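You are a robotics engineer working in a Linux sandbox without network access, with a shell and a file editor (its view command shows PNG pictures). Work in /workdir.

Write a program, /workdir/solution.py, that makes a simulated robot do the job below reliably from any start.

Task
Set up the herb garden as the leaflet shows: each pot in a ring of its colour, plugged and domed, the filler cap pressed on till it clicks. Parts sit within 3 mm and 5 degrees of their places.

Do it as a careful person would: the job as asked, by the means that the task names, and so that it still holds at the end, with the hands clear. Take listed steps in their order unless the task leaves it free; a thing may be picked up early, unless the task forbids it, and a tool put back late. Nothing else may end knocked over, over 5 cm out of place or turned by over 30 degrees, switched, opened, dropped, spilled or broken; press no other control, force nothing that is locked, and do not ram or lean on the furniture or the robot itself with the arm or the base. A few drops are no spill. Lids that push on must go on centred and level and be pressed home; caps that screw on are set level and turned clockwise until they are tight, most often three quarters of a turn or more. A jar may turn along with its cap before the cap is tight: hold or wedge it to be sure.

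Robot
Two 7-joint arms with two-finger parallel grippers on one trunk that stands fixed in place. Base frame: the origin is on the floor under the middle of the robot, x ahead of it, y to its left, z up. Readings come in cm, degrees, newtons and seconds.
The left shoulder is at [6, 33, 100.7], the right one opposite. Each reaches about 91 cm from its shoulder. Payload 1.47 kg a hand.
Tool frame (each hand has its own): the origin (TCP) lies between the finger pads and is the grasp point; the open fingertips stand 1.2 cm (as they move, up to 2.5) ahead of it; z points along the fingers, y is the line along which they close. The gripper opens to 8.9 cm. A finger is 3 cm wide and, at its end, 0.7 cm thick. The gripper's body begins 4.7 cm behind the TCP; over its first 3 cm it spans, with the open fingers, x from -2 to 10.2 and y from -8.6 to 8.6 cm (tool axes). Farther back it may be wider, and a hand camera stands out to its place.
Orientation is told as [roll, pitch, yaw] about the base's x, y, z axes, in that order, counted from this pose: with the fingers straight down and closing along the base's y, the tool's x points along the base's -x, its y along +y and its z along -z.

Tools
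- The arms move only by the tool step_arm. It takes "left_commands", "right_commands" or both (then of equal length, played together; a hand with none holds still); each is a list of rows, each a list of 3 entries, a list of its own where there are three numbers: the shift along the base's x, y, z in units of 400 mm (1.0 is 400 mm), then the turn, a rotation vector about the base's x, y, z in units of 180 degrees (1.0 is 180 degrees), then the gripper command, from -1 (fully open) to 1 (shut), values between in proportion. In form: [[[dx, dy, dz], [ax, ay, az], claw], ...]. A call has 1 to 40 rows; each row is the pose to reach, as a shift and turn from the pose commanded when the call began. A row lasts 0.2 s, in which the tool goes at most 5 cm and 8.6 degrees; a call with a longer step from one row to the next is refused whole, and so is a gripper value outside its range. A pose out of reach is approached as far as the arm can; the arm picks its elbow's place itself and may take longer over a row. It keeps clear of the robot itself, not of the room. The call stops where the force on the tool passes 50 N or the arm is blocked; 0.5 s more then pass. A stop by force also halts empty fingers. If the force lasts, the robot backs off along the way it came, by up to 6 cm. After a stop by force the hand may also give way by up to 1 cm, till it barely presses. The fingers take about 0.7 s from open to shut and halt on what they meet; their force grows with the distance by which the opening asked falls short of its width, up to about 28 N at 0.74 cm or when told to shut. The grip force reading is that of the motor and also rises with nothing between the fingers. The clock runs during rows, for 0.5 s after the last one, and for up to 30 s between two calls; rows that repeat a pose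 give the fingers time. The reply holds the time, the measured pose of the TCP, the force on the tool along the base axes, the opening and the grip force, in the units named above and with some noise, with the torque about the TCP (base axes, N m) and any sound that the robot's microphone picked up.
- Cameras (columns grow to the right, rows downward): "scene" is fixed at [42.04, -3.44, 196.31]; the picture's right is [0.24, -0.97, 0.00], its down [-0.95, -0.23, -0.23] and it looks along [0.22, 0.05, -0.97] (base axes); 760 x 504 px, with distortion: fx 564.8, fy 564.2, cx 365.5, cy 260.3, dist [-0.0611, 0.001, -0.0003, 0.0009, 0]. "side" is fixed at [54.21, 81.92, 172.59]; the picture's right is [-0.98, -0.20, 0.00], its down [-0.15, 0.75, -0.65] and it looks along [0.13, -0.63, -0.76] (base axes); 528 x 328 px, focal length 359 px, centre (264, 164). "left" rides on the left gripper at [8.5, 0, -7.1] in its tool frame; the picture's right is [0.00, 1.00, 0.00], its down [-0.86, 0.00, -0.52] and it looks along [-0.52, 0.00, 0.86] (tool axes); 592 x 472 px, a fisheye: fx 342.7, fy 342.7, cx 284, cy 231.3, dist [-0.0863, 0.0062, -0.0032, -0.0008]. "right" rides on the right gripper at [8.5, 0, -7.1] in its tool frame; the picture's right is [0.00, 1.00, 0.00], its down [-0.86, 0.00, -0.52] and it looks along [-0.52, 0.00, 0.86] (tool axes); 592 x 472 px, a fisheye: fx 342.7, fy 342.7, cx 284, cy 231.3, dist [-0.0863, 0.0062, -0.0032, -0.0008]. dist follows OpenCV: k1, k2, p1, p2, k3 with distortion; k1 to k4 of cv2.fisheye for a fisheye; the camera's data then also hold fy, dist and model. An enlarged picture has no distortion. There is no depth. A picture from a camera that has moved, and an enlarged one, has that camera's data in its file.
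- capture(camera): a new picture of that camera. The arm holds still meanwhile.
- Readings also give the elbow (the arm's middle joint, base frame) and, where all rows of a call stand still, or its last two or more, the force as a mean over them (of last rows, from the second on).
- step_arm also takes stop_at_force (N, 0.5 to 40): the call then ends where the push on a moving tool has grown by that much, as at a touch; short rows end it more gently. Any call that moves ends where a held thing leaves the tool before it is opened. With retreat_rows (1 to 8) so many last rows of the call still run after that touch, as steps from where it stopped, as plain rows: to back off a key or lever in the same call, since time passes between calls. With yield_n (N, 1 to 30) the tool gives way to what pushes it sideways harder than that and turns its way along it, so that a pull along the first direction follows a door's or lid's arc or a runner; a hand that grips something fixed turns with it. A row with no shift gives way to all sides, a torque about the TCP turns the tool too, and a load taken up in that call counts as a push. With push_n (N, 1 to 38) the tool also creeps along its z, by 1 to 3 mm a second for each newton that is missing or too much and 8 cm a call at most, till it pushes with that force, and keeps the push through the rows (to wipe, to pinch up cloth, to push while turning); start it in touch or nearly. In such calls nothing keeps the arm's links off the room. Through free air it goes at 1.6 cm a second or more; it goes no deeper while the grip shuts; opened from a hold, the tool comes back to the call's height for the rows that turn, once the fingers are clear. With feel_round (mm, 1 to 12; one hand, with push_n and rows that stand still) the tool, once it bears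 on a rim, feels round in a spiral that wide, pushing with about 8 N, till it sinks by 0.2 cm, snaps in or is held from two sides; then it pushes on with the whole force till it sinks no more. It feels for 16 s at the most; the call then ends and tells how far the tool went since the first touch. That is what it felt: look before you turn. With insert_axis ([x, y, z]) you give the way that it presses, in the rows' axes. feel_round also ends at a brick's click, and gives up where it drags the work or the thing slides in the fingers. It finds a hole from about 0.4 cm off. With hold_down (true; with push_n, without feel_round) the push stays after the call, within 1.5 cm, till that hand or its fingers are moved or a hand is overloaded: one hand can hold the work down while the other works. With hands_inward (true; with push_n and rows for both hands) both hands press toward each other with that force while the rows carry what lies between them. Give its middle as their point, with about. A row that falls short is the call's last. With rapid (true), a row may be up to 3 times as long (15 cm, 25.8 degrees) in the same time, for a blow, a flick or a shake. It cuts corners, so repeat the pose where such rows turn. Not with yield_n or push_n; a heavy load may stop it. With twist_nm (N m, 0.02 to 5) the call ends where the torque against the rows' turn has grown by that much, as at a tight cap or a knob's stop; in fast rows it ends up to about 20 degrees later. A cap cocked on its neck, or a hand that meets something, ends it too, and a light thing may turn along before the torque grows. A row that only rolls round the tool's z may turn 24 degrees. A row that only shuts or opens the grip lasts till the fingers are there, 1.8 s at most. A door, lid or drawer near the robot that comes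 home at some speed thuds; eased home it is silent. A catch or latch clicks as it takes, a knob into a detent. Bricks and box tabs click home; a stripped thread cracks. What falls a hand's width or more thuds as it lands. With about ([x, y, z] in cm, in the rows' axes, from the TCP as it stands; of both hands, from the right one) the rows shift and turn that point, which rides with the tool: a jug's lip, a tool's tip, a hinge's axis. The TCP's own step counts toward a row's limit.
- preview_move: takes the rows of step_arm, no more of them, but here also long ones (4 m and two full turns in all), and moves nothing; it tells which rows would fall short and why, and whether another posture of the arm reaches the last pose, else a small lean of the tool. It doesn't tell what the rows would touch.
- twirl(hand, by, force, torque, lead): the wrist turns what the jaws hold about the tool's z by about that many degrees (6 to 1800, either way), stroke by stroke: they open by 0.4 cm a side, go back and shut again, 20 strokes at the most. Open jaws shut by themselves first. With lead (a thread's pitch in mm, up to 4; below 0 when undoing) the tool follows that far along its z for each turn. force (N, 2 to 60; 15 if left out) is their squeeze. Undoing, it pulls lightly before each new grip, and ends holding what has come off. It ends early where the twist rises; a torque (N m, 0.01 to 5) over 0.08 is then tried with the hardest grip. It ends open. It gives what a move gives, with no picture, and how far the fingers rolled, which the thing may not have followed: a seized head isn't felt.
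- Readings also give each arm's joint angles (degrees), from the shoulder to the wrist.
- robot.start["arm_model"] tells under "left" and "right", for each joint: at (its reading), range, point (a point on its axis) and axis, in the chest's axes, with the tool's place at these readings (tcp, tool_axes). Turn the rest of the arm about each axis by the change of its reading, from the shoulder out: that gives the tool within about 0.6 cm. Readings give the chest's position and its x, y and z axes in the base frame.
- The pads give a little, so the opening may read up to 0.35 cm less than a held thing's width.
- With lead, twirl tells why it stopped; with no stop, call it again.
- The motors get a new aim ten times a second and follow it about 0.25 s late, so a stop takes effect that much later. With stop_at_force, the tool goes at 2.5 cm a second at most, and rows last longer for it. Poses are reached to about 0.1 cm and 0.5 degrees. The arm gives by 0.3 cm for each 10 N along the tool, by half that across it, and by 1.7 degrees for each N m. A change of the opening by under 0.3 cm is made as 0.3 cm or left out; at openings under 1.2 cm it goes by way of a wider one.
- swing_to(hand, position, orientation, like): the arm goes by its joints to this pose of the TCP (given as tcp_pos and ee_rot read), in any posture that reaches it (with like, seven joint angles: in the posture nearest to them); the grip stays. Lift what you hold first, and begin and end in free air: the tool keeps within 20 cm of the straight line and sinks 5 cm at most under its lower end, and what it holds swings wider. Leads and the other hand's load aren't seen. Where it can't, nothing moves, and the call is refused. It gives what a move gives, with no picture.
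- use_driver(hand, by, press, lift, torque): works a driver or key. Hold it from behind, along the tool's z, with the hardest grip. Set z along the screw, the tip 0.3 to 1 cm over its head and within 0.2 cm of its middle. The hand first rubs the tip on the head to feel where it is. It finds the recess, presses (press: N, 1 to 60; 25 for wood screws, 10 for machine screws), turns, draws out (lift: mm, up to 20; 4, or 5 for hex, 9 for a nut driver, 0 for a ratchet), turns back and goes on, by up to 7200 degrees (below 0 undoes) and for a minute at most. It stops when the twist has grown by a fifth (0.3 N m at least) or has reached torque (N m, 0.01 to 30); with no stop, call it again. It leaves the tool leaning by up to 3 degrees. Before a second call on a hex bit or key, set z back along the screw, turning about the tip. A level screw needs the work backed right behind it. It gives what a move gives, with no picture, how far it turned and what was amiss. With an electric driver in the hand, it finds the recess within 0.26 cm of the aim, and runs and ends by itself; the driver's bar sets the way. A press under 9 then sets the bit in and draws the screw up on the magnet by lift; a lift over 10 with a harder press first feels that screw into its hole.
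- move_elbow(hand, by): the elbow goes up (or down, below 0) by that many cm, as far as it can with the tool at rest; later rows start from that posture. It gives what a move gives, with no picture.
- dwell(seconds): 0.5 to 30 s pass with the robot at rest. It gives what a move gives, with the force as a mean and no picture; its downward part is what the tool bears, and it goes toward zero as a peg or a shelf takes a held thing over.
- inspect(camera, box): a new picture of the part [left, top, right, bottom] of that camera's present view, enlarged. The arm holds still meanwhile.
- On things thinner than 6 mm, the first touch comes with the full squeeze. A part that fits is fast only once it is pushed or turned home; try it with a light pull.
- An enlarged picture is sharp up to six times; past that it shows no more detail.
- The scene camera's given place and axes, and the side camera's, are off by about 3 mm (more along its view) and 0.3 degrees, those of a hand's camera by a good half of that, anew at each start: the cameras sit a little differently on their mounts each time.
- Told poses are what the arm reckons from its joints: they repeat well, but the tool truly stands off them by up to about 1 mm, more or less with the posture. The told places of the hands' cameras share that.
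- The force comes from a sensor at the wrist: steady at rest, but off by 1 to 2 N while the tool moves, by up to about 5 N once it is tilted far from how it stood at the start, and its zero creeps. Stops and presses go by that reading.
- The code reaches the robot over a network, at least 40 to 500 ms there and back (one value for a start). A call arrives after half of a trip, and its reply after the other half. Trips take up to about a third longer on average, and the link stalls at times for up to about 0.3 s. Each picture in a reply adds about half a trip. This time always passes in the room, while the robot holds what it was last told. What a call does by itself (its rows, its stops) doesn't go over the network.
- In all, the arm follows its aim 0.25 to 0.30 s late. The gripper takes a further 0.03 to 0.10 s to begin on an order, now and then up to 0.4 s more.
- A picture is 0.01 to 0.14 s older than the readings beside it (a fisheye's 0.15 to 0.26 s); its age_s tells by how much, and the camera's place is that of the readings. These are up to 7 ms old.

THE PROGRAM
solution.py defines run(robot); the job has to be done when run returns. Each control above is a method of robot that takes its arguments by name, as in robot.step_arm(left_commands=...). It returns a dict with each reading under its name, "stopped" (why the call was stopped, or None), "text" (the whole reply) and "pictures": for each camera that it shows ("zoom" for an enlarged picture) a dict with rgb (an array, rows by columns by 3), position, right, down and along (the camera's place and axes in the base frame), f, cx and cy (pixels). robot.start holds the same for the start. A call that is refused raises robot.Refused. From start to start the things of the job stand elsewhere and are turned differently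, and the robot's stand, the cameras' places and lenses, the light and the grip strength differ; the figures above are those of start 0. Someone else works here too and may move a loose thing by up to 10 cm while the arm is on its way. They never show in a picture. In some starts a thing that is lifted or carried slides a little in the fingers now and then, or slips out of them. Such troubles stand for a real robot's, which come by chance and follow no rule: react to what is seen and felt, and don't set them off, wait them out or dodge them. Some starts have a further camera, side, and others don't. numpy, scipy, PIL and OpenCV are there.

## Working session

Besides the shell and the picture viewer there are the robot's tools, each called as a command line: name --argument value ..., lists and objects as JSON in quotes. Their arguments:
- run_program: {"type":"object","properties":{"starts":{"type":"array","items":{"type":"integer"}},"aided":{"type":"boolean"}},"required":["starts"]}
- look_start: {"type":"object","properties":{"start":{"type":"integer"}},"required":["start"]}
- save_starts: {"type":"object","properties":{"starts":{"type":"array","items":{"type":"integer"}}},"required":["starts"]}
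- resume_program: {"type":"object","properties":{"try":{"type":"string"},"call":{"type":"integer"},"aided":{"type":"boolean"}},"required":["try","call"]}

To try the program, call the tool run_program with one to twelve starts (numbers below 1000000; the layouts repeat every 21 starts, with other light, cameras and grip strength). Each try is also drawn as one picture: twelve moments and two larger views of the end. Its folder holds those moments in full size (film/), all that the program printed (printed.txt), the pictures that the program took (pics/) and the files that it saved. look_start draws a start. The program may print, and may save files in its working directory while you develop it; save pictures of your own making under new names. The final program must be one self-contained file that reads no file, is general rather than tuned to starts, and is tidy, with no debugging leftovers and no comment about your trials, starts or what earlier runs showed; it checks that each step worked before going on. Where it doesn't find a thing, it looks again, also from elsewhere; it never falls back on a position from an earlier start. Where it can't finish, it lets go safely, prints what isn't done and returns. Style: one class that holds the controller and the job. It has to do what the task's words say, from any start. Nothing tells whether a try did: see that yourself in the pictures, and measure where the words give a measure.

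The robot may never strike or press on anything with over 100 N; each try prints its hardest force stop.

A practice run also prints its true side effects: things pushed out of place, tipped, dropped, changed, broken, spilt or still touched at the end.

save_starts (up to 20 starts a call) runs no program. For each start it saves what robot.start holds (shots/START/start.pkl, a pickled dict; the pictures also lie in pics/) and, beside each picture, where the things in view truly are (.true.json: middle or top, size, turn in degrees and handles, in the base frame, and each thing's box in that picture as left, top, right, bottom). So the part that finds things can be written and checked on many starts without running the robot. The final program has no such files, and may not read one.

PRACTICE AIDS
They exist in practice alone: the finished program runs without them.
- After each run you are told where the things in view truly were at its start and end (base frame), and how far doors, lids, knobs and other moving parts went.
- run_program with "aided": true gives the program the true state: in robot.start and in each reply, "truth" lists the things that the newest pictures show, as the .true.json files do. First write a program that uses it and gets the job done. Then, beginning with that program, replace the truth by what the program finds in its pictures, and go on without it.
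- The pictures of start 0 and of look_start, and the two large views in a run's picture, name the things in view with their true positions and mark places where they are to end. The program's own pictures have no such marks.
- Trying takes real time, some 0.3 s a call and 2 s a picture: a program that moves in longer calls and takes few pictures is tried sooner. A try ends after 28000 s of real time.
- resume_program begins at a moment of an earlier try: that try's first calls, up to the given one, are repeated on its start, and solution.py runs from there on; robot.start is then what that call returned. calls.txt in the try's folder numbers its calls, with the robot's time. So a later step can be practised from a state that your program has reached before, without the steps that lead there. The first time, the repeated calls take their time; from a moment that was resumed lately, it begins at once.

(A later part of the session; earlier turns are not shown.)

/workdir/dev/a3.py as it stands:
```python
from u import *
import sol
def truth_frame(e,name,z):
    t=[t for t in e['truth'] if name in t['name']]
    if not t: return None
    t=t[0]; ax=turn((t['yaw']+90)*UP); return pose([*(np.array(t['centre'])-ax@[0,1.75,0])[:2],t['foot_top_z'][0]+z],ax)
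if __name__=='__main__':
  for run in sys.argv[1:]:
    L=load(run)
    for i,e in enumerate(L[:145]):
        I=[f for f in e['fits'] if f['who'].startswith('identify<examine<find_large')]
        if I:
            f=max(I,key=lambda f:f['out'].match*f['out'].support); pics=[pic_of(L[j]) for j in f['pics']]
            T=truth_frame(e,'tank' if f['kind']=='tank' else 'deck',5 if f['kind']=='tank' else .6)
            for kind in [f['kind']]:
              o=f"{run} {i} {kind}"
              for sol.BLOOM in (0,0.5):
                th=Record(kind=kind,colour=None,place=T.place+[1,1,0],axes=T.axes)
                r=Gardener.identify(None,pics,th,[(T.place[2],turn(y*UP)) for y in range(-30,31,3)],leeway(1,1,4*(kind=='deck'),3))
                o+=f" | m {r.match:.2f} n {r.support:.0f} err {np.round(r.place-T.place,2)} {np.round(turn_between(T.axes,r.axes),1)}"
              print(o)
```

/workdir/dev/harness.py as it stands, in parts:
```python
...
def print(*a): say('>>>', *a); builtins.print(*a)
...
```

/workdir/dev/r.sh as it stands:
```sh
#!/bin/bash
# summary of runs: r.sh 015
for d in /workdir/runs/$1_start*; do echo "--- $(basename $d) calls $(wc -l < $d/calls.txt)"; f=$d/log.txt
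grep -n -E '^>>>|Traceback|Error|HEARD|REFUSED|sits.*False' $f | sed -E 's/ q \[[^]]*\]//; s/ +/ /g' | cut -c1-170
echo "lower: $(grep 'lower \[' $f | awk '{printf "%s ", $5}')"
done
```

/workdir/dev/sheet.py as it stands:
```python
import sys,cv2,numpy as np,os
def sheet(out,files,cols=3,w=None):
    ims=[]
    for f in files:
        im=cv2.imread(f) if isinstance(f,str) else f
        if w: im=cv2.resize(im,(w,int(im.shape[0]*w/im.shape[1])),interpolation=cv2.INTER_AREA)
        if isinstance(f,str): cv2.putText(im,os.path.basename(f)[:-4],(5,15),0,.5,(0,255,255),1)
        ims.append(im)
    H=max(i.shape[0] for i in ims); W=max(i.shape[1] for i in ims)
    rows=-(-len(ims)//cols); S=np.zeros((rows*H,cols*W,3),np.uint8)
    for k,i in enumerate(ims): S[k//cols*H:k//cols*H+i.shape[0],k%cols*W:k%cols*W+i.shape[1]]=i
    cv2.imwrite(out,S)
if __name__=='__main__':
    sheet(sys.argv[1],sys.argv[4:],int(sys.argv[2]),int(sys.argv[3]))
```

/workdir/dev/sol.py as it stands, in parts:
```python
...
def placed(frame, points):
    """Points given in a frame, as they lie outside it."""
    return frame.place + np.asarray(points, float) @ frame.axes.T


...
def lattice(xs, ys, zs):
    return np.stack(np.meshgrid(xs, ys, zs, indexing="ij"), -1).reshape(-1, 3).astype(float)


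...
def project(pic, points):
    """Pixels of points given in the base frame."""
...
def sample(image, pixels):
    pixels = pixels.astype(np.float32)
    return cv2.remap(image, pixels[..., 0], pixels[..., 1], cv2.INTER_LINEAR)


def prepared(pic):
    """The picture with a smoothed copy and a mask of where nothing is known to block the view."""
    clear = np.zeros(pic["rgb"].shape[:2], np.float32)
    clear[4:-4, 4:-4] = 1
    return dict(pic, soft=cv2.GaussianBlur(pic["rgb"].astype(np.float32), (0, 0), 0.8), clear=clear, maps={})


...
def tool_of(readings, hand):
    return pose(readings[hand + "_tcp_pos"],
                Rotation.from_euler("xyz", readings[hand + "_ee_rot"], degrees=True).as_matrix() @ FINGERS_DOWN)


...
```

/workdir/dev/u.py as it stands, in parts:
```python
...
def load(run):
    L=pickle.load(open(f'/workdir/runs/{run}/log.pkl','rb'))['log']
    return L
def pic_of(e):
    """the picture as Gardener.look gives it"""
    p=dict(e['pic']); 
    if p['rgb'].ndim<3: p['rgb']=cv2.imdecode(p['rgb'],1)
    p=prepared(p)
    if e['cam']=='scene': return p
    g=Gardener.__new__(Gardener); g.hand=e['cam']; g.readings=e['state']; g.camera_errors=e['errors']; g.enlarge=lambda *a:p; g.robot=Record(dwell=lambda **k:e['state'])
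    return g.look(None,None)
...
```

run_program --starts '[10,5,9,7,6,17]' --aided true

```text
start 10: the program ran to its end; ended at 689 s after 534 calls; force stops 0; side effects: none; picture: runs/015_start10/film.png
truly, at the start (base frame, cm): herb garden tank middle [86.2, 13.0, 78.7], turned -90.0 degrees; pot deck middle [88.2, 43.0, 79.3], turned -90.0 degrees; green net pot middle [68.0, 52.0, 78.5], turned -90.0 degrees; peat plug middle [72.1, 23.5, 78.9], turned -90.0 degrees; grow dome middle [67.4, -7.4, 78.7], turned 112.0 degrees; yellow net pot middle [68.0, 34.0, 78.5], turned -90.0 degrees; peat plug middle [67.3, 19.5, 78.9], turned -90.0 degrees; grow dome middle [74.8, -11.4, 78.7], turned -90.0 degrees; purple net pot middle [75.2, 43.0, 78.5], turned -90.0 degrees; peat plug middle [72.1, 15.5, 78.9], turned -90.0 degrees; grow dome middle [67.4, -16.9, 78.7], turned -90.0 degrees; purple net pot middle [75.2, 52.0, 78.5], turned -90.0 degrees; peat plug middle [67.3, 11.5, 78.9], turned -90.0 degrees; grow dome middle [74.9, -22.2, 78.7], turned -90.0 degrees; green net pot middle [75.2, 34.0, 78.5], turned -90.0 degrees; peat plug middle [72.1, 7.5, 78.9], turned -90.0 degrees
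truly, at the end (base frame, cm): herb garden tank middle [86.1, 13.0, 78.7], turned -90.0 degrees; pot deck middle [86.0, 12.9, 82.1], turned -90.0 degrees; green net pot middle [90.0, 22.4, 80.3], turned -119.0 degrees; peat plug middle [89.8, 22.4, 81.1], turned -88.0 degrees; grow dome middle [90.0, 22.4, 83.6], turned 131.0 degrees; yellow net pot middle [82.2, 7.4, 80.3], turned -91.0 degrees; peat plug middle [82.2, 22.3, 81.1], turned -88.0 degrees; grow dome middle [82.3, 22.4, 83.6], turned -70.0 degrees; purple net pot middle [90.0, 7.4, 80.3], turned -123.0 degrees; peat plug middle [90.0, 14.8, 81.1], turned -89.0 degrees; grow dome middle [90.0, 14.8, 83.6], turned -49.0 degrees; purple net pot middle [82.2, 22.5, 80.3], turned -121.0 degrees; peat plug middle [82.1, 15.0, 81.1], turned -82.0 degrees; grow dome middle [82.1, 14.8, 83.6], turned -49.0 degrees; green net pot middle [82.1, 14.9, 80.3], turned -100.0 degrees; peat plug middle [90.0, 7.2, 81.1], turned -92.0 degrees
The herb garden is set up.

start 5: the program ran to its end; ended at 708 s after 561 calls; force stops 0; side effects: none; picture: runs/015_start5/film.png
truly, at the start (base frame, cm): herb garden tank middle [76.2, 13.0, 78.7], turned -90.0 degrees; pot deck middle [78.2, 43.0, 79.3], turned -90.0 degrees; green net pot middle [58.0, 52.0, 78.5], turned -90.0 degrees; peat plug middle [62.1, 23.5, 78.9], turned -90.0 degrees; grow dome middle [59.0, -6.7, 78.7], turned -86.0 degrees; yellow net pot middle [56.6, 35.2, 78.5], turned 93.0 degrees; peat plug middle [56.4, 17.6, 78.9], turned 74.0 degrees; grow dome middle [66.8, -11.5, 78.7], turned -86.0 degrees; purple net pot middle [65.2, 43.0, 78.5], turned -90.0 degrees; peat plug middle [62.1, 15.5, 78.9], turned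 -90.0 degrees; grow dome middle [60.3, -20.7, 78.7], turned 94.0 degrees; purple net pot middle [65.2, 52.0, 78.5], turned -90.0 degrees; peat plug middle [57.3, 11.5, 78.9], turned -90.0 degrees; grow dome middle [67.5, -22.3, 78.7], turned -86.0 degrees; green net pot middle [65.2, 34.0, 78.5], turned -90.0 degrees; peat plug middle [62.1, 7.5, 78.9], turned -90.0 degrees
truly, at the end (base frame, cm): herb garden tank middle [76.2, 13.0, 78.7], turned -90.0 degrees; pot deck middle [76.2, 12.9, 82.1], turned -90.0 degrees; green net pot middle [80.2, 22.4, 80.3], turned -120.0 degrees; peat plug middle [80.2, 22.3, 81.1], turned -89.0 degrees; grow dome middle [80.3, 22.4, 83.6], turned -56.0 degrees; yellow net pot middle [72.4, 7.4, 80.3], turned 93.0 degrees; peat plug middle [72.4, 22.5, 81.1], turned 84.0 degrees; grow dome middle [72.5, 22.4, 83.6], turned -56.0 degrees; purple net pot middle [80.2, 7.4, 80.3], turned -121.0 degrees; peat plug middle [80.2, 14.9, 81.1], turned -81.0 degrees; grow dome middle [80.1, 14.9, 83.6], turned 124.0 degrees; purple net pot middle [72.4, 22.5, 80.3], turned -120.0 degrees; peat plug middle [72.3, 14.9, 81.1], turned -92.0 degrees; grow dome middle [72.5, 14.8, 83.6], turned -66.0 degrees; green net pot middle [72.5, 14.9, 80.3], turned -110.0 degrees; peat plug middle [80.2, 7.3, 81.1], turned -75.0 degrees
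Looking again: the fingers missed the plug.
The herb garden is set up.

start 9: the program ran to its end; ended at 359 s after 284 calls; force stops 0; side effects: none; picture: runs/015_start9/film.png
truly, at the start (base frame, cm): herb garden tank middle [76.2, 13.0, 78.7], turned -90.0 degrees; pot deck middle [78.2, 43.0, 79.3], turned -90.0 degrees; green net pot middle [58.0, 52.0, 78.5], turned -90.0 degrees; peat plug middle [62.1, 23.5, 78.9], turned -90.0 degrees; grow dome middle [64.7, -7.4, 78.7], turned 64.0 degrees; yellow net pot middle [58.0, 34.0, 78.5], turned -90.0 degrees; peat plug middle [57.3, 19.5, 78.9], turned -90.0 degrees; grow dome middle [68.1, -16.3, 78.7], turned 75.0 degrees; purple net pot middle [65.2, 43.0, 78.5], turned -90.0 degrees; peat plug middle [58.1, 14.3, 78.9], turned -79.0 degrees; grow dome middle [60.5, -19.3, 78.7], turned -86.0 degrees; purple net pot middle [65.2, 52.0, 78.5], turned -90.0 degrees; peat plug middle [52.6, 13.9, 78.5], turned -4.0 degrees; grow dome middle [68.2, -24.2, 78.7], turned -86.0 degrees; green net pot middle [65.2, 34.0, 78.5], turned -90.0 degrees; peat plug middle [62.1, 7.5, 78.9], turned -90.0 degrees
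truly, at the end (base frame, cm): herb garden tank middle [76.2, 13.0, 78.7], turned -90.0 degrees; pot deck middle [78.2, 43.0, 79.3], turned -90.0 degrees; green net pot middle [58.0, 52.0, 78.5], turned -90.0 degrees; peat plug middle [62.1, 23.5, 78.9], turned -90.0 degrees; grow dome middle [64.7, -7.4, 78.7], turned 64.0 degrees; yellow net pot middle [58.0, 34.0, 78.5], turned -90.0 degrees; peat plug middle [57.3, 19.5, 78.9], turned -90.0 degrees; grow dome middle [68.1, -16.3, 78.7], turned 75.0 degrees; purple net pot middle [65.2, 43.0, 78.5], turned -90.0 degrees; peat plug middle [58.1, 14.3, 78.9], turned -79.0 degrees; grow dome middle [60.5, -19.3, 78.7], turned -86.0 degrees; purple net pot middle [65.2, 52.0, 78.5], turned -90.0 degrees; peat plug middle [52.6, 13.9, 78.5], turned -4.0 degrees; grow dome middle [68.2, -24.2, 78.7], turned -86.0 degrees; green net pot middle [65.2, 34.0, 78.5], turned -90.0 degrees; peat plug middle [62.1, 7.5, 78.9], turned -90.0 degrees
Looking again: the tank can't be found.
Looking again: the tank can't be found.
Looking again: the tank can't be found.
Looking again: the tank can't be found.
Looking again: the tank can't be found.
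Not done: the deck isn't on the tank; the cap hasn't clicked.

start 7: the program ran to its end; ended at 884 s after 533 calls; force stops 0; side effects: none; picture: runs/015_start7/film.png
truly, at the start (base frame, cm): herb garden tank middle [76.2, 8.0, 78.7], turned -90.0 degrees; pot deck middle [76.8, 39.1, 79.3], turned -86.0 degrees; green net pot middle [56.0, 46.8, 78.5], turned -86.0 degrees; peat plug middle [62.1, 18.5, 78.9], turned -90.0 degrees; grow dome middle [75.6, -10.6, 78.3], turned -62.0 degrees; yellow net pot middle [57.2, 28.9, 78.5], turned -86.0 degrees; peat plug middle [57.3, 14.5, 78.9], turned -90.0 degrees; grow dome middle [63.9, -16.8, 78.7], turned -91.0 degrees; purple net pot middle [63.8, 38.3, 78.5], turned -86.0 degrees; peat plug middle [62.1, 10.5, 78.9], turned -90.0 degrees; grow dome middle [56.3, -22.1, 78.7], turned -91.0 degrees; purple net pot middle [63.2, 47.3, 78.5], turned -86.0 degrees; peat plug middle [56.2, 9.2, 78.9], turned 29.0 degrees; grow dome middle [63.4, -30.6, 78.7], turned -26.0 degrees; green net pot middle [64.0, 31.3, 78.5], turned 6.0 degrees; peat plug middle [62.1, 2.5, 78.9], turned -90.0 degrees
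truly, at the end (base frame, cm): herb garden tank middle [76.1, 7.8, 78.7], turned -89.0 degrees; pot deck middle [76.2, 7.8, 82.1], turned -90.0 degrees; green net pot middle [80.1, 17.4, 80.3], turned -116.0 degrees; peat plug middle [80.1, 17.4, 81.1], turned -89.0 degrees; grow dome middle [80.0, 17.4, 83.6], turned -92.0 degrees; yellow net pot middle [72.4, 2.3, 80.3], turned -86.0 degrees; peat plug middle [72.3, 17.2, 81.1], turned -130.0 degrees; grow dome middle [72.3, 17.4, 83.6], turned -71.0 degrees; purple net pot middle [80.2, 2.4, 80.3], turned -114.0 degrees; peat plug middle [80.2, 9.8, 81.1], turned -92.0 degrees; grow dome middle [80.2, 9.8, 83.6], turned -72.0 degrees; purple net pot middle [72.3, 17.3, 80.3], turned -107.0 degrees; peat plug middle [72.3, 9.7, 81.1], turned 38.0 degrees; grow dome middle [72.4, 9.8, 83.6], turned 14.0 degrees; green net pot middle [72.4, 9.8, 80.3], turned 5.0 degrees; peat plug middle [80.2, 2.3, 81.1], turned -82.0 degrees
The herb garden is set up.

start 6: the program ran to its end; ended at 787 s after 527 calls; force stops 0; side effects: none; picture: runs/015_start6/film.png
truly, at the start (base frame, cm): herb garden tank middle [81.2, 8.0, 78.7], turned -90.0 degrees; pot deck middle [83.2, 38.0, 79.3], turned -90.0 degrees; green net pot middle [63.0, 47.0, 78.5], turned -90.0 degrees; peat plug middle [65.1, 18.2, 78.9], turned -84.0 degrees; grow dome middle [62.0, -12.3, 78.7], turned -85.0 degrees; yellow net pot middle [61.8, 30.8, 78.5], turned 169.0 degrees; peat plug middle [60.8, 13.7, 78.9], turned -84.0 degrees; grow dome middle [69.9, -17.1, 78.7], turned -85.0 degrees; purple net pot middle [70.2, 38.0, 78.5], turned -90.0 degrees; peat plug middle [66.0, 10.2, 78.9], turned -84.0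 degrees; grow dome middle [63.0, -23.1, 78.7], turned -85.0 degrees; purple net pot middle [70.2, 47.0, 78.5], turned -90.0 degrees; peat plug middle [61.6, 5.8, 78.9], turned -84.0 degrees; grow dome middle [70.9, -27.8, 78.7], turned -85.0 degrees; green net pot middle [70.2, 29.0, 78.5], turned -90.0 degrees; peat plug middle [66.8, 2.3, 78.9], turned -84.0 degrees
truly, at the end (base frame, cm): herb garden tank middle [81.2, 8.0, 78.7], turned -90.0 degrees; pot deck middle [81.2, 7.9, 82.1], turned -90.0 degrees; green net pot middle [85.2, 17.4, 80.3], turned -111.0 degrees; peat plug middle [85.3, 17.5, 81.1], turned -85.0 degrees; grow dome middle [85.3, 17.5, 83.6], turned -56.0 degrees; yellow net pot middle [77.3, 2.4, 80.3], turned 168.0 degrees; peat plug middle [77.4, 17.6, 81.1], turned -75.0 degrees; grow dome middle [77.4, 17.6, 83.6], turned -56.0 degrees; purple net pot middle [85.2, 2.4, 80.3], turned -110.0 degrees; peat plug middle [85.2, 9.9, 81.1], turned -84.0 degrees; grow dome middle [85.1, 9.9, 83.6], turned -44.0 degrees; purple net pot middle [77.4, 17.5, 80.3], turned -111.0 degrees; peat plug middle [77.4, 10.0, 81.1], turned -74.0 degrees; grow dome middle [77.3, 10.0, 83.6], turned -55.0 degrees; green net pot middle [77.4, 9.9, 80.3], turned -110.0 degrees; peat plug middle [85.3, 2.4, 81.1], turned -73.0 degrees
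The herb garden is set up.

start 17: the program ran to its end; ended at 812 s after 547 calls; force stops 0; side effects: none; picture: runs/015_start17/film.png
truly, at the start (base frame, cm): herb garden tank middle [76.2, 13.0, 78.7], turned -90.0 degrees; pot deck middle [78.2, 43.0, 79.3], turned -90.0 degrees; green net pot middle [58.0, 52.0, 78.5], turned -90.0 degrees; peat plug middle [62.1, 23.5, 78.9], turned -90.0 degrees; grow dome middle [57.7, -5.5, 78.7], turned -90.0 degrees; yellow net pot middle [58.0, 34.0, 78.5], turned -90.0 degrees; peat plug middle [52.6, 20.3, 78.5], turned 52.0 degrees; grow dome middle [65.1, -10.9, 78.7], turned -90.0 degrees; purple net pot middle [65.2, 43.0, 78.5], turned -90.0 degrees; peat plug middle [62.1, 15.5, 78.9], turned -90.0 degrees; grow dome middle [57.7, -16.3, 78.7], turned -90.0 degrees; purple net pot middle [65.2, 52.0, 78.5], turned -90.0 degrees; peat plug middle [57.3, 11.5, 78.9], turned -90.0 degrees; grow dome middle [64.7, -19.4, 78.7], turned 5.0 degrees; green net pot middle [65.2, 34.0, 78.5], turned -90.0 degrees; peat plug middle [62.1, 7.5, 78.9], turned -90.0 degrees
truly, at the end (base frame, cm): herb garden tank middle [76.2, 13.0, 78.7], turned -90.0 degrees; pot deck middle [76.2, 13.0, 82.1], turned -90.0 degrees; green net pot middle [80.2, 22.5, 80.3], turned -120.0 degrees; peat plug middle [80.3, 22.4, 81.1], turned -89.0 degrees; grow dome middle [80.3, 22.5, 83.6], turned -60.0 degrees; yellow net pot middle [72.4, 7.4, 80.3], turned -90.0 degrees; peat plug middle [72.3, 22.6, 81.1], turned 64.0 degrees; grow dome middle [72.4, 22.6, 83.6], turned -59.0 degrees; purple net pot middle [80.2, 7.5, 80.3], turned -120.0 degrees; peat plug middle [80.2, 14.9, 81.1], turned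 -82.0 degrees; grow dome middle [80.2, 14.9, 83.6], turned -60.0 degrees; purple net pot middle [72.4, 22.5, 80.3], turned -119.0 degrees; peat plug middle [72.5, 15.1, 81.1], turned -92.0 degrees; grow dome middle [72.5, 15.0, 83.6], turned 25.0 degrees; green net pot middle [72.4, 15.0, 80.3], turned -110.0 degrees; peat plug middle [80.2, 7.4, 81.1], turned -92.0 degrees
The herb garden is set up.
```

```bash
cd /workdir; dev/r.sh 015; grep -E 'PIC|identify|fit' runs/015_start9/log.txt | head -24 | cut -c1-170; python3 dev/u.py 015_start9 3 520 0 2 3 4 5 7
```

```text
--- 015_start10 calls 534
771: press_cap<attempt<fill_seats r [81.75, 2.18, 85.77] w 0.0 22.2 F [-8.6, -4.6, 26.1] t 669.9 HEARD snap 
794:>>> The herb garden is set up.
lower: -0.14 -0.05 -0.04 0.25 -0.09 -0.07 -0.05 0.03 -0.10 -0.01 0.04 0.09 0.00 -0.27 -0.08 -0.09 -0.07 -0.24 0.04 -0.09 
--- 015_start17 calls 547
812: press_cap<attempt<fill_seats r [72.75, 2.48, 85.68] w 0.0 21.7 F [-9.6, -4.0, 19.6] t 791.5 HEARD snap 
835:>>> The herb garden is set up.
lower: -0.19 -0.18 -0.11 -0.09 -0.16 -0.14 -0.06 -0.18 -0.08 -0.10 -0.05 -0.13 -0.07 -0.09 -0.15 -0.08 -0.17 -0.15 0.10 0.60 0.52 0.41 0.58 0.56 0.53 0.47 -0.08 
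--- 015_start5 calls 561
440:>>> Looking again: the fingers missed the plug.
822: press_cap<attempt<fill_seats r [72.67, 2.56, 85.68] w 0.0 17.7 F [-7.9, -4.7, 26.1] t 690.5 HEARD snap 
845:>>> The herb garden is set up.
lower: -0.19 -0.20 -0.17 -0.13 -0.23 -0.18 -0.11 -0.14 -0.12 -0.08 -0.07 -0.11 -0.07 -0.06 -0.10 -0.10 -0.17 -0.11 -0.03 -0.17 
--- 015_start6 calls 527
769: press_cap<attempt<fill_seats r [77.62, -2.71, 85.69] w 0.0 22.1 F [-8.6, -4.1, 20.3] t 765.2 HEARD snap 
792:>>> The herb garden is set up.
lower: -0.16 -0.17 -0.21 -0.09 -0.17 -0.19 -0.17 -0.18 -0.12 -0.17 -0.18 -0.17 -0.12 -0.10 0.13 -0.04 0.09 0.09 0.04 0.41 -0.10 
--- 015_start7 calls 533
771: press_cap<attempt<fill_seats r [72.8, -2.64, 85.65] w 0.0 22.4 F [-9.3, -4.1, 19.7] t 860.4 HEARD snap 
794:>>> The herb garden is set up.
lower: -0.21 -0.17 -0.15 -0.10 -0.18 -0.15 -0.14 -0.17 -0.03 -0.06 -0.14 -0.09 -0.12 -0.03 -0.08 -0.08 -0.10 -0.04 -0.05 -0.22 
--- 015_start9 calls 284
50:>>> Looking again: the tank can't be found.
92:>>> Looking again: the tank can't be found.
134:>>> Looking again: the tank can't be found.
176:>>> Looking again: the tank can't be found.
218:>>> Looking again: the tank can't be found.
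220:>>> Not done: the deck isn't on the tank; the cap hasn't clicked.
lower: 
  PIC 0 calibrate<park<run left
    fit calibrate<park<run None m 0.86 n 95 moved [-0.03, 0.05, 0.47] [0.0, 0.0, 0.0] 
  PIC 1 calibrate<park<run right
    fit calibrate<park<run None m 0.77 n 96 moved [-0.03, 0.01, -0.37] [0.0, 0.0, 0.0] 
  PIC 2 whole_scene<run<run scene
  PIC 3 whole_scene<overviews<find_large scene
  PIC 4 find_large<seat_deck<attempt left
  PIC 5 find_large<seat_deck<attempt left
== identify [0.0s] tank m 0.00 n 0 
  PIC 6 find_large<seat_deck<attempt left
  PIC 7 find_large<seat_deck<attempt left
== identify [0.0s] tank m 0.00 n 0 
  PIC 8 overviews<find_large<seat_deck right
  PIC 9 overviews<find_large<seat_deck right
  PIC 10 overviews<find_large<seat_deck right
  PIC 11 overviews<find_large<seat_deck right
  PIC 12 overviews<find_large<seat_deck right
  PIC 13 overviews<find_large<seat_deck right
  PIC 14 overviews<find_large<seat_deck left
  PIC 15 overviews<find_large<seat_deck left
  PIC 16 overviews<find_large<seat_deck left
  PIC 17 overviews<find_large<seat_deck left
  PIC 18 overviews<find_large<seat_deck left
  PIC 19 overviews<find_large<seat_deck left
```

View /workdir/v/a.png

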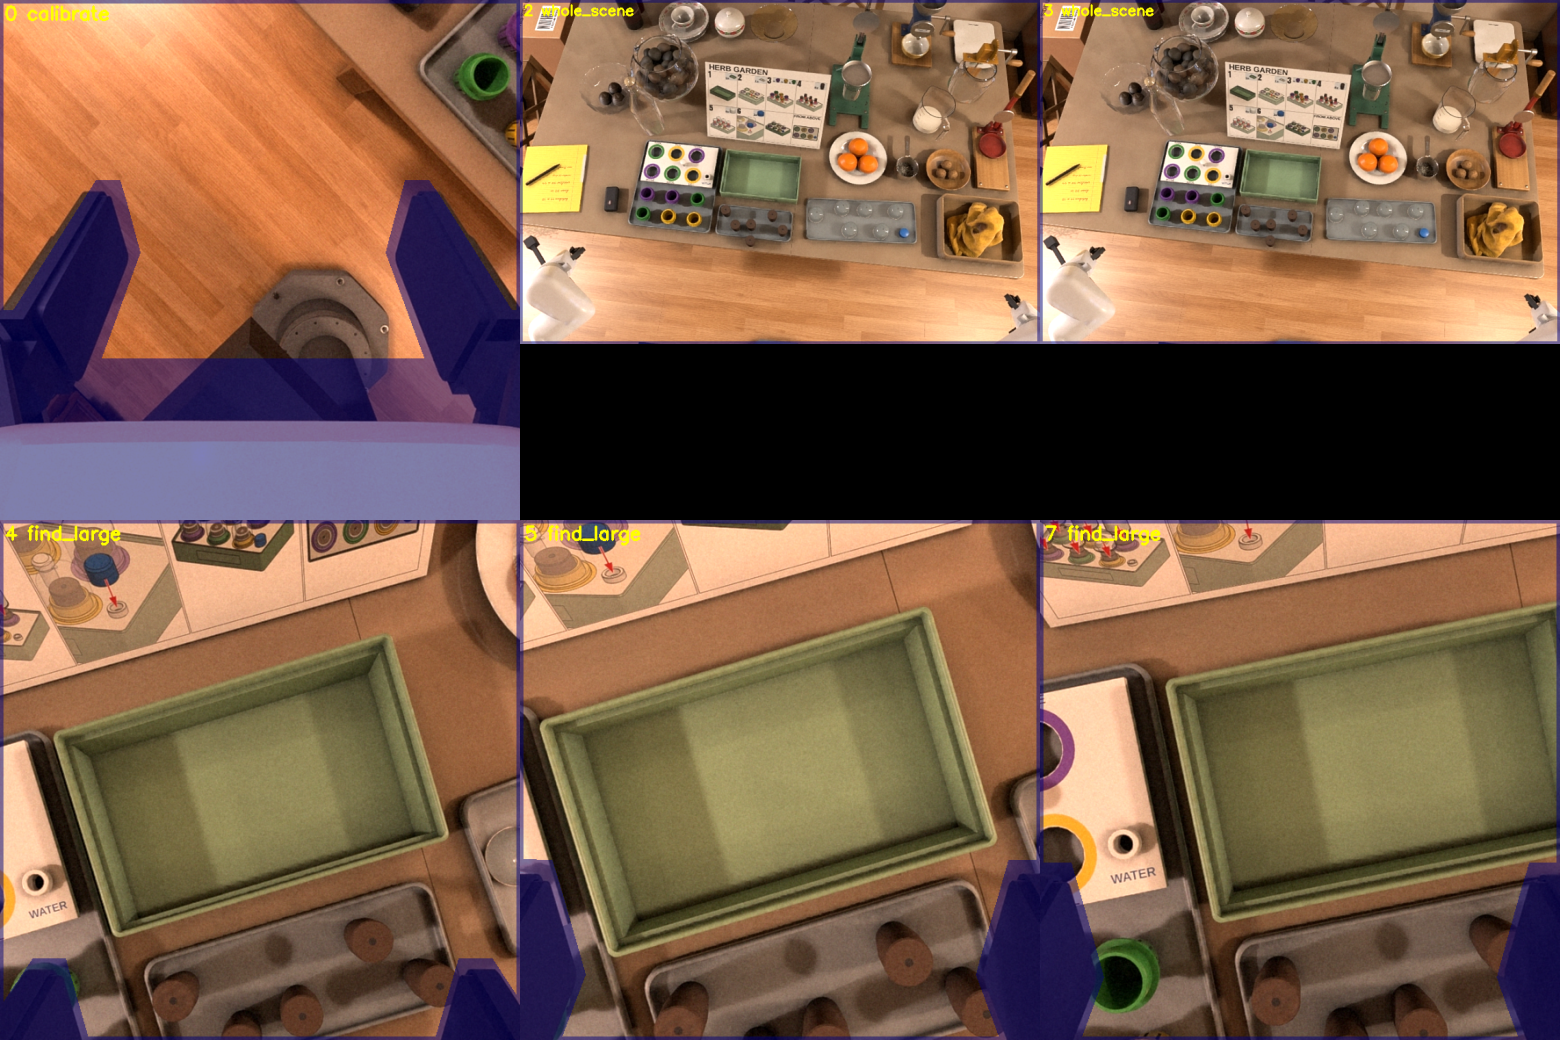

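```bash
cd /workdir; cat > dev/a7.py <<'EOF'
from a3 import *
WH=lattice([-6.3,0,6.3],[7.5,0,-8],[0]); WH=WH[np.abs(WH[:,:2]).sum(1)>1]
def white(p,T):
    px=project(p,placed(T,WH)); ok=sample(p['clear'],px[None])[0]>.99
    if ok.sum()<3: return None
    c=sample(p['soft'],px[None])[0][ok]; c=c[c.max(1)<250]
    return np.median(c,0) if len(c)>1 else None
def rg(c): return f"{c[0]/c[1]:.2f},{c[2]/c[1]:.2f}({c[1]:.0f})"
for run in sorted(glob.glob('/workdir/runs/01[45]_start*')):
    run=run.split('/')[-1]; L=load(run); o=run
    for cam in ('left','right'):
        e=[e for e in L if e['cam']==cam][0]; p=pic_of(e); t=tool_of(e['state'],cam)
        pts=placed(t,lattice([2.4],np.linspace(-3,3,9),[-6.2,-6.6])); px=project(p,pts)
        h,w=p['clear'].shape; body=np.median(p['soft'][int(h*.93):h-5,w//4:3*w//4].reshape(-1,3),0)
        W=[]
        for e in L[:140]:
            if e['cam']==cam and e['truth'] and any('deck' in t['name'] for t in e['truth']):
                c=white(pic_of(e),truth_frame(e,'deck',.6))
                if c is not None: W.append(c/c[1]*100)
                if len(W)>3: break
        o+=f" | {cam} body {rg(body)} deck "+(rg(np.median(W,0)) if W else '-')
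    print(o)
for d in sorted(glob.glob('/workdir/shots/*')):
    st=pickle.load(open(d+'/start.pkl','rb')); p=prepared(st['pictures']['scene']); tr=json.load(open(glob.glob(d+'/pics/*scene*.true.json')[0]))
    tr=tr if isinstance(tr,list) else tr.get('things',tr)
    T=truth_frame(dict(truth=tr),'deck',.6); c=white(p,T) if T else None
    s=p['soft'].reshape(-1,3); s=s[s.max(1)<248]; top=s[s[:,2]>np.percentile(s[:,2],98.5)].mean(0)
    print(d.split('/')[-1],rg(c) if c is not None else '-',rg(top),rg(p['soft'].mean((0,1))),end=' || ')
EOF
cd dev; python3 a7.py
```

```text
014_start10 | left body 1.10,0.92(181) deck 1.12,0.85(100) | right body 1.11,0.87(227) deck 1.12,0.85(100)
014_start2 | left body 1.06,0.95(183) deck 1.05,0.90(100) | right body 1.04,0.89(181) deck 1.07,0.89(100)
014_start5 | left body 1.06,0.96(152) deck 1.05,0.90(100) | right body 1.01,0.92(174) deck 1.03,0.90(100)
014_start8 | left body 1.13,0.94(172) deck 1.15,0.86(100) | right body 1.15,0.85(203) deck 1.14,0.84(100)
015_start10 | left body 1.10,0.92(181) deck 1.12,0.85(100) | right body 1.11,0.87(227) deck 1.06,0.89(100)
015_start17 | left body 1.03,1.01(180) deck 1.04,0.92(100) | right body 1.06,0.87(158) deck 1.08,0.87(100)
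015_start5 | left body 1.06,0.96(152) deck 1.06,0.90(100) | right body 1.01,0.92(174) deck 1.03,0.91(100)
015_start6 | left body 1.11,0.89(167) deck 1.11,0.83(100) | right body 1.07,0.85(166) deck 1.09,0.82(100)
015_start7 | left body 1.11,0.95(192) deck 1.11,0.89(100) | right body 1.04,0.90(214) deck 1.07,0.89(100)
015_start9 | left body 1.30,0.86(180) deck 1.31,0.81(100) | right body 1.08,0.90(201) deck 1.08,0.91(100)
0 1.10,0.87(145) 1.16,0.87(151) 1.26,0.72(81) || 1 1.02,0.90(173) 1.03,0.90(182) 1.13,0.77(100) || 10 1.15,0.83(137) 1.21,0.84(149) 1.34,0.68(76) || 1010 1.10,0.89(146) 1.15,0.93(160) 1.24,0.74(79) || 1018 1.07,0.88(162) 1.09,0.89(176) 1.23,0.74(94) || 11 1.08,0.91(141) 1.08,0.91(165) 1.20,0.80(84) || 115 1.10,0.86(148) 1.16,0.87(149) 1.28,0.71(76) || 12 1.09,0.85(137) 1.09,0.88(145) 1.24,0.70(75) || 13 1.11,0.89(151) 1.13,0.89(165) 1.24,0.75(86) || 14 1.09,0.84(133) 1.09,0.86(141) 1.25,0.69(71) || 15 1.09,0.88(170) 1.09,0.89(173) 1.22,0.75(94) || 16 1.11,0.82(130) 1.13,0.83(143) 1.24,0.72(74) || 17 1.05,0.91(161) 1.04,0.95(184) 1.17,0.79(88) || 18 1.08,0.93(153) 1.08,0.93(157) 1.21,0.79(76) || 19 1.15,0.85(141) 1.21,0.86(157) 1.30,0.72(80) || 2 1.04,0.91(187) 1.05,0.95(196) 1.16,0.78(98) || 21 1.10,0.87(139) 1.15,0.87(150) 1.24,0.75(76) || 22 1.08,0.86(183) 1.09,0.88(184) 1.23,0.73(90) || 28 1.12,0.86(155) 1.12,0.86(176) 1.24,0.74(88) || 29 1.05,0.92(214) 1.04,0.95(224) 1.19,0.79(107) || 3 1.08,0.89(173) 1.09,0.89(186) 1.23,0.75(93) || 30 1.13,0.87(176) 1.12,0.89(183) 1.25,0.75(98) || 31 1.11,0.86(154) 1.11,0.87(148) 1.29,0.68(78) || 36 1.11,0.85(175) 1.12,0.85(184) 1.26,0.70(101) || 4 1.06,0.90(145) 1.10,0.91(152) 1.21,0.75(80) || 5 1.03,0.93(142) 1.08,0.93(148) 1.13,0.79(75) || 50 1.11,0.89(100) 1.11,0.89(102) 1.25,0.75(53) || 52 1.11,0.85(160) 1.13,0.85(163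) 1.27,0.70(88) || 6 1.11,0.83(139) 1.10,0.85(145) 1.24,0.71(76) || 7 1.07,0.92(173) 1.11,0.92(182) 1.18,0.78(100) || 71 1.10,0.85(138) 1.10,0.87(145) 1.25,0.73(76) || 73 1.09,0.85(144) 1.13,0.87(150) 1.27,0.69(83) || 8 1.12,0.86(157) 1.12,0.87(176) 1.28,0.72(92) || 9 1.11,0.91(169) 1.18,0.90(190) 1.29,0.75(96) || 92 1.07,0.86(173) 1.13,0.86(184) 1.22,0.72(95) || 94 1.15,0.85(180) 1.20,0.85(193) 1.30,0.71(100) || 
```

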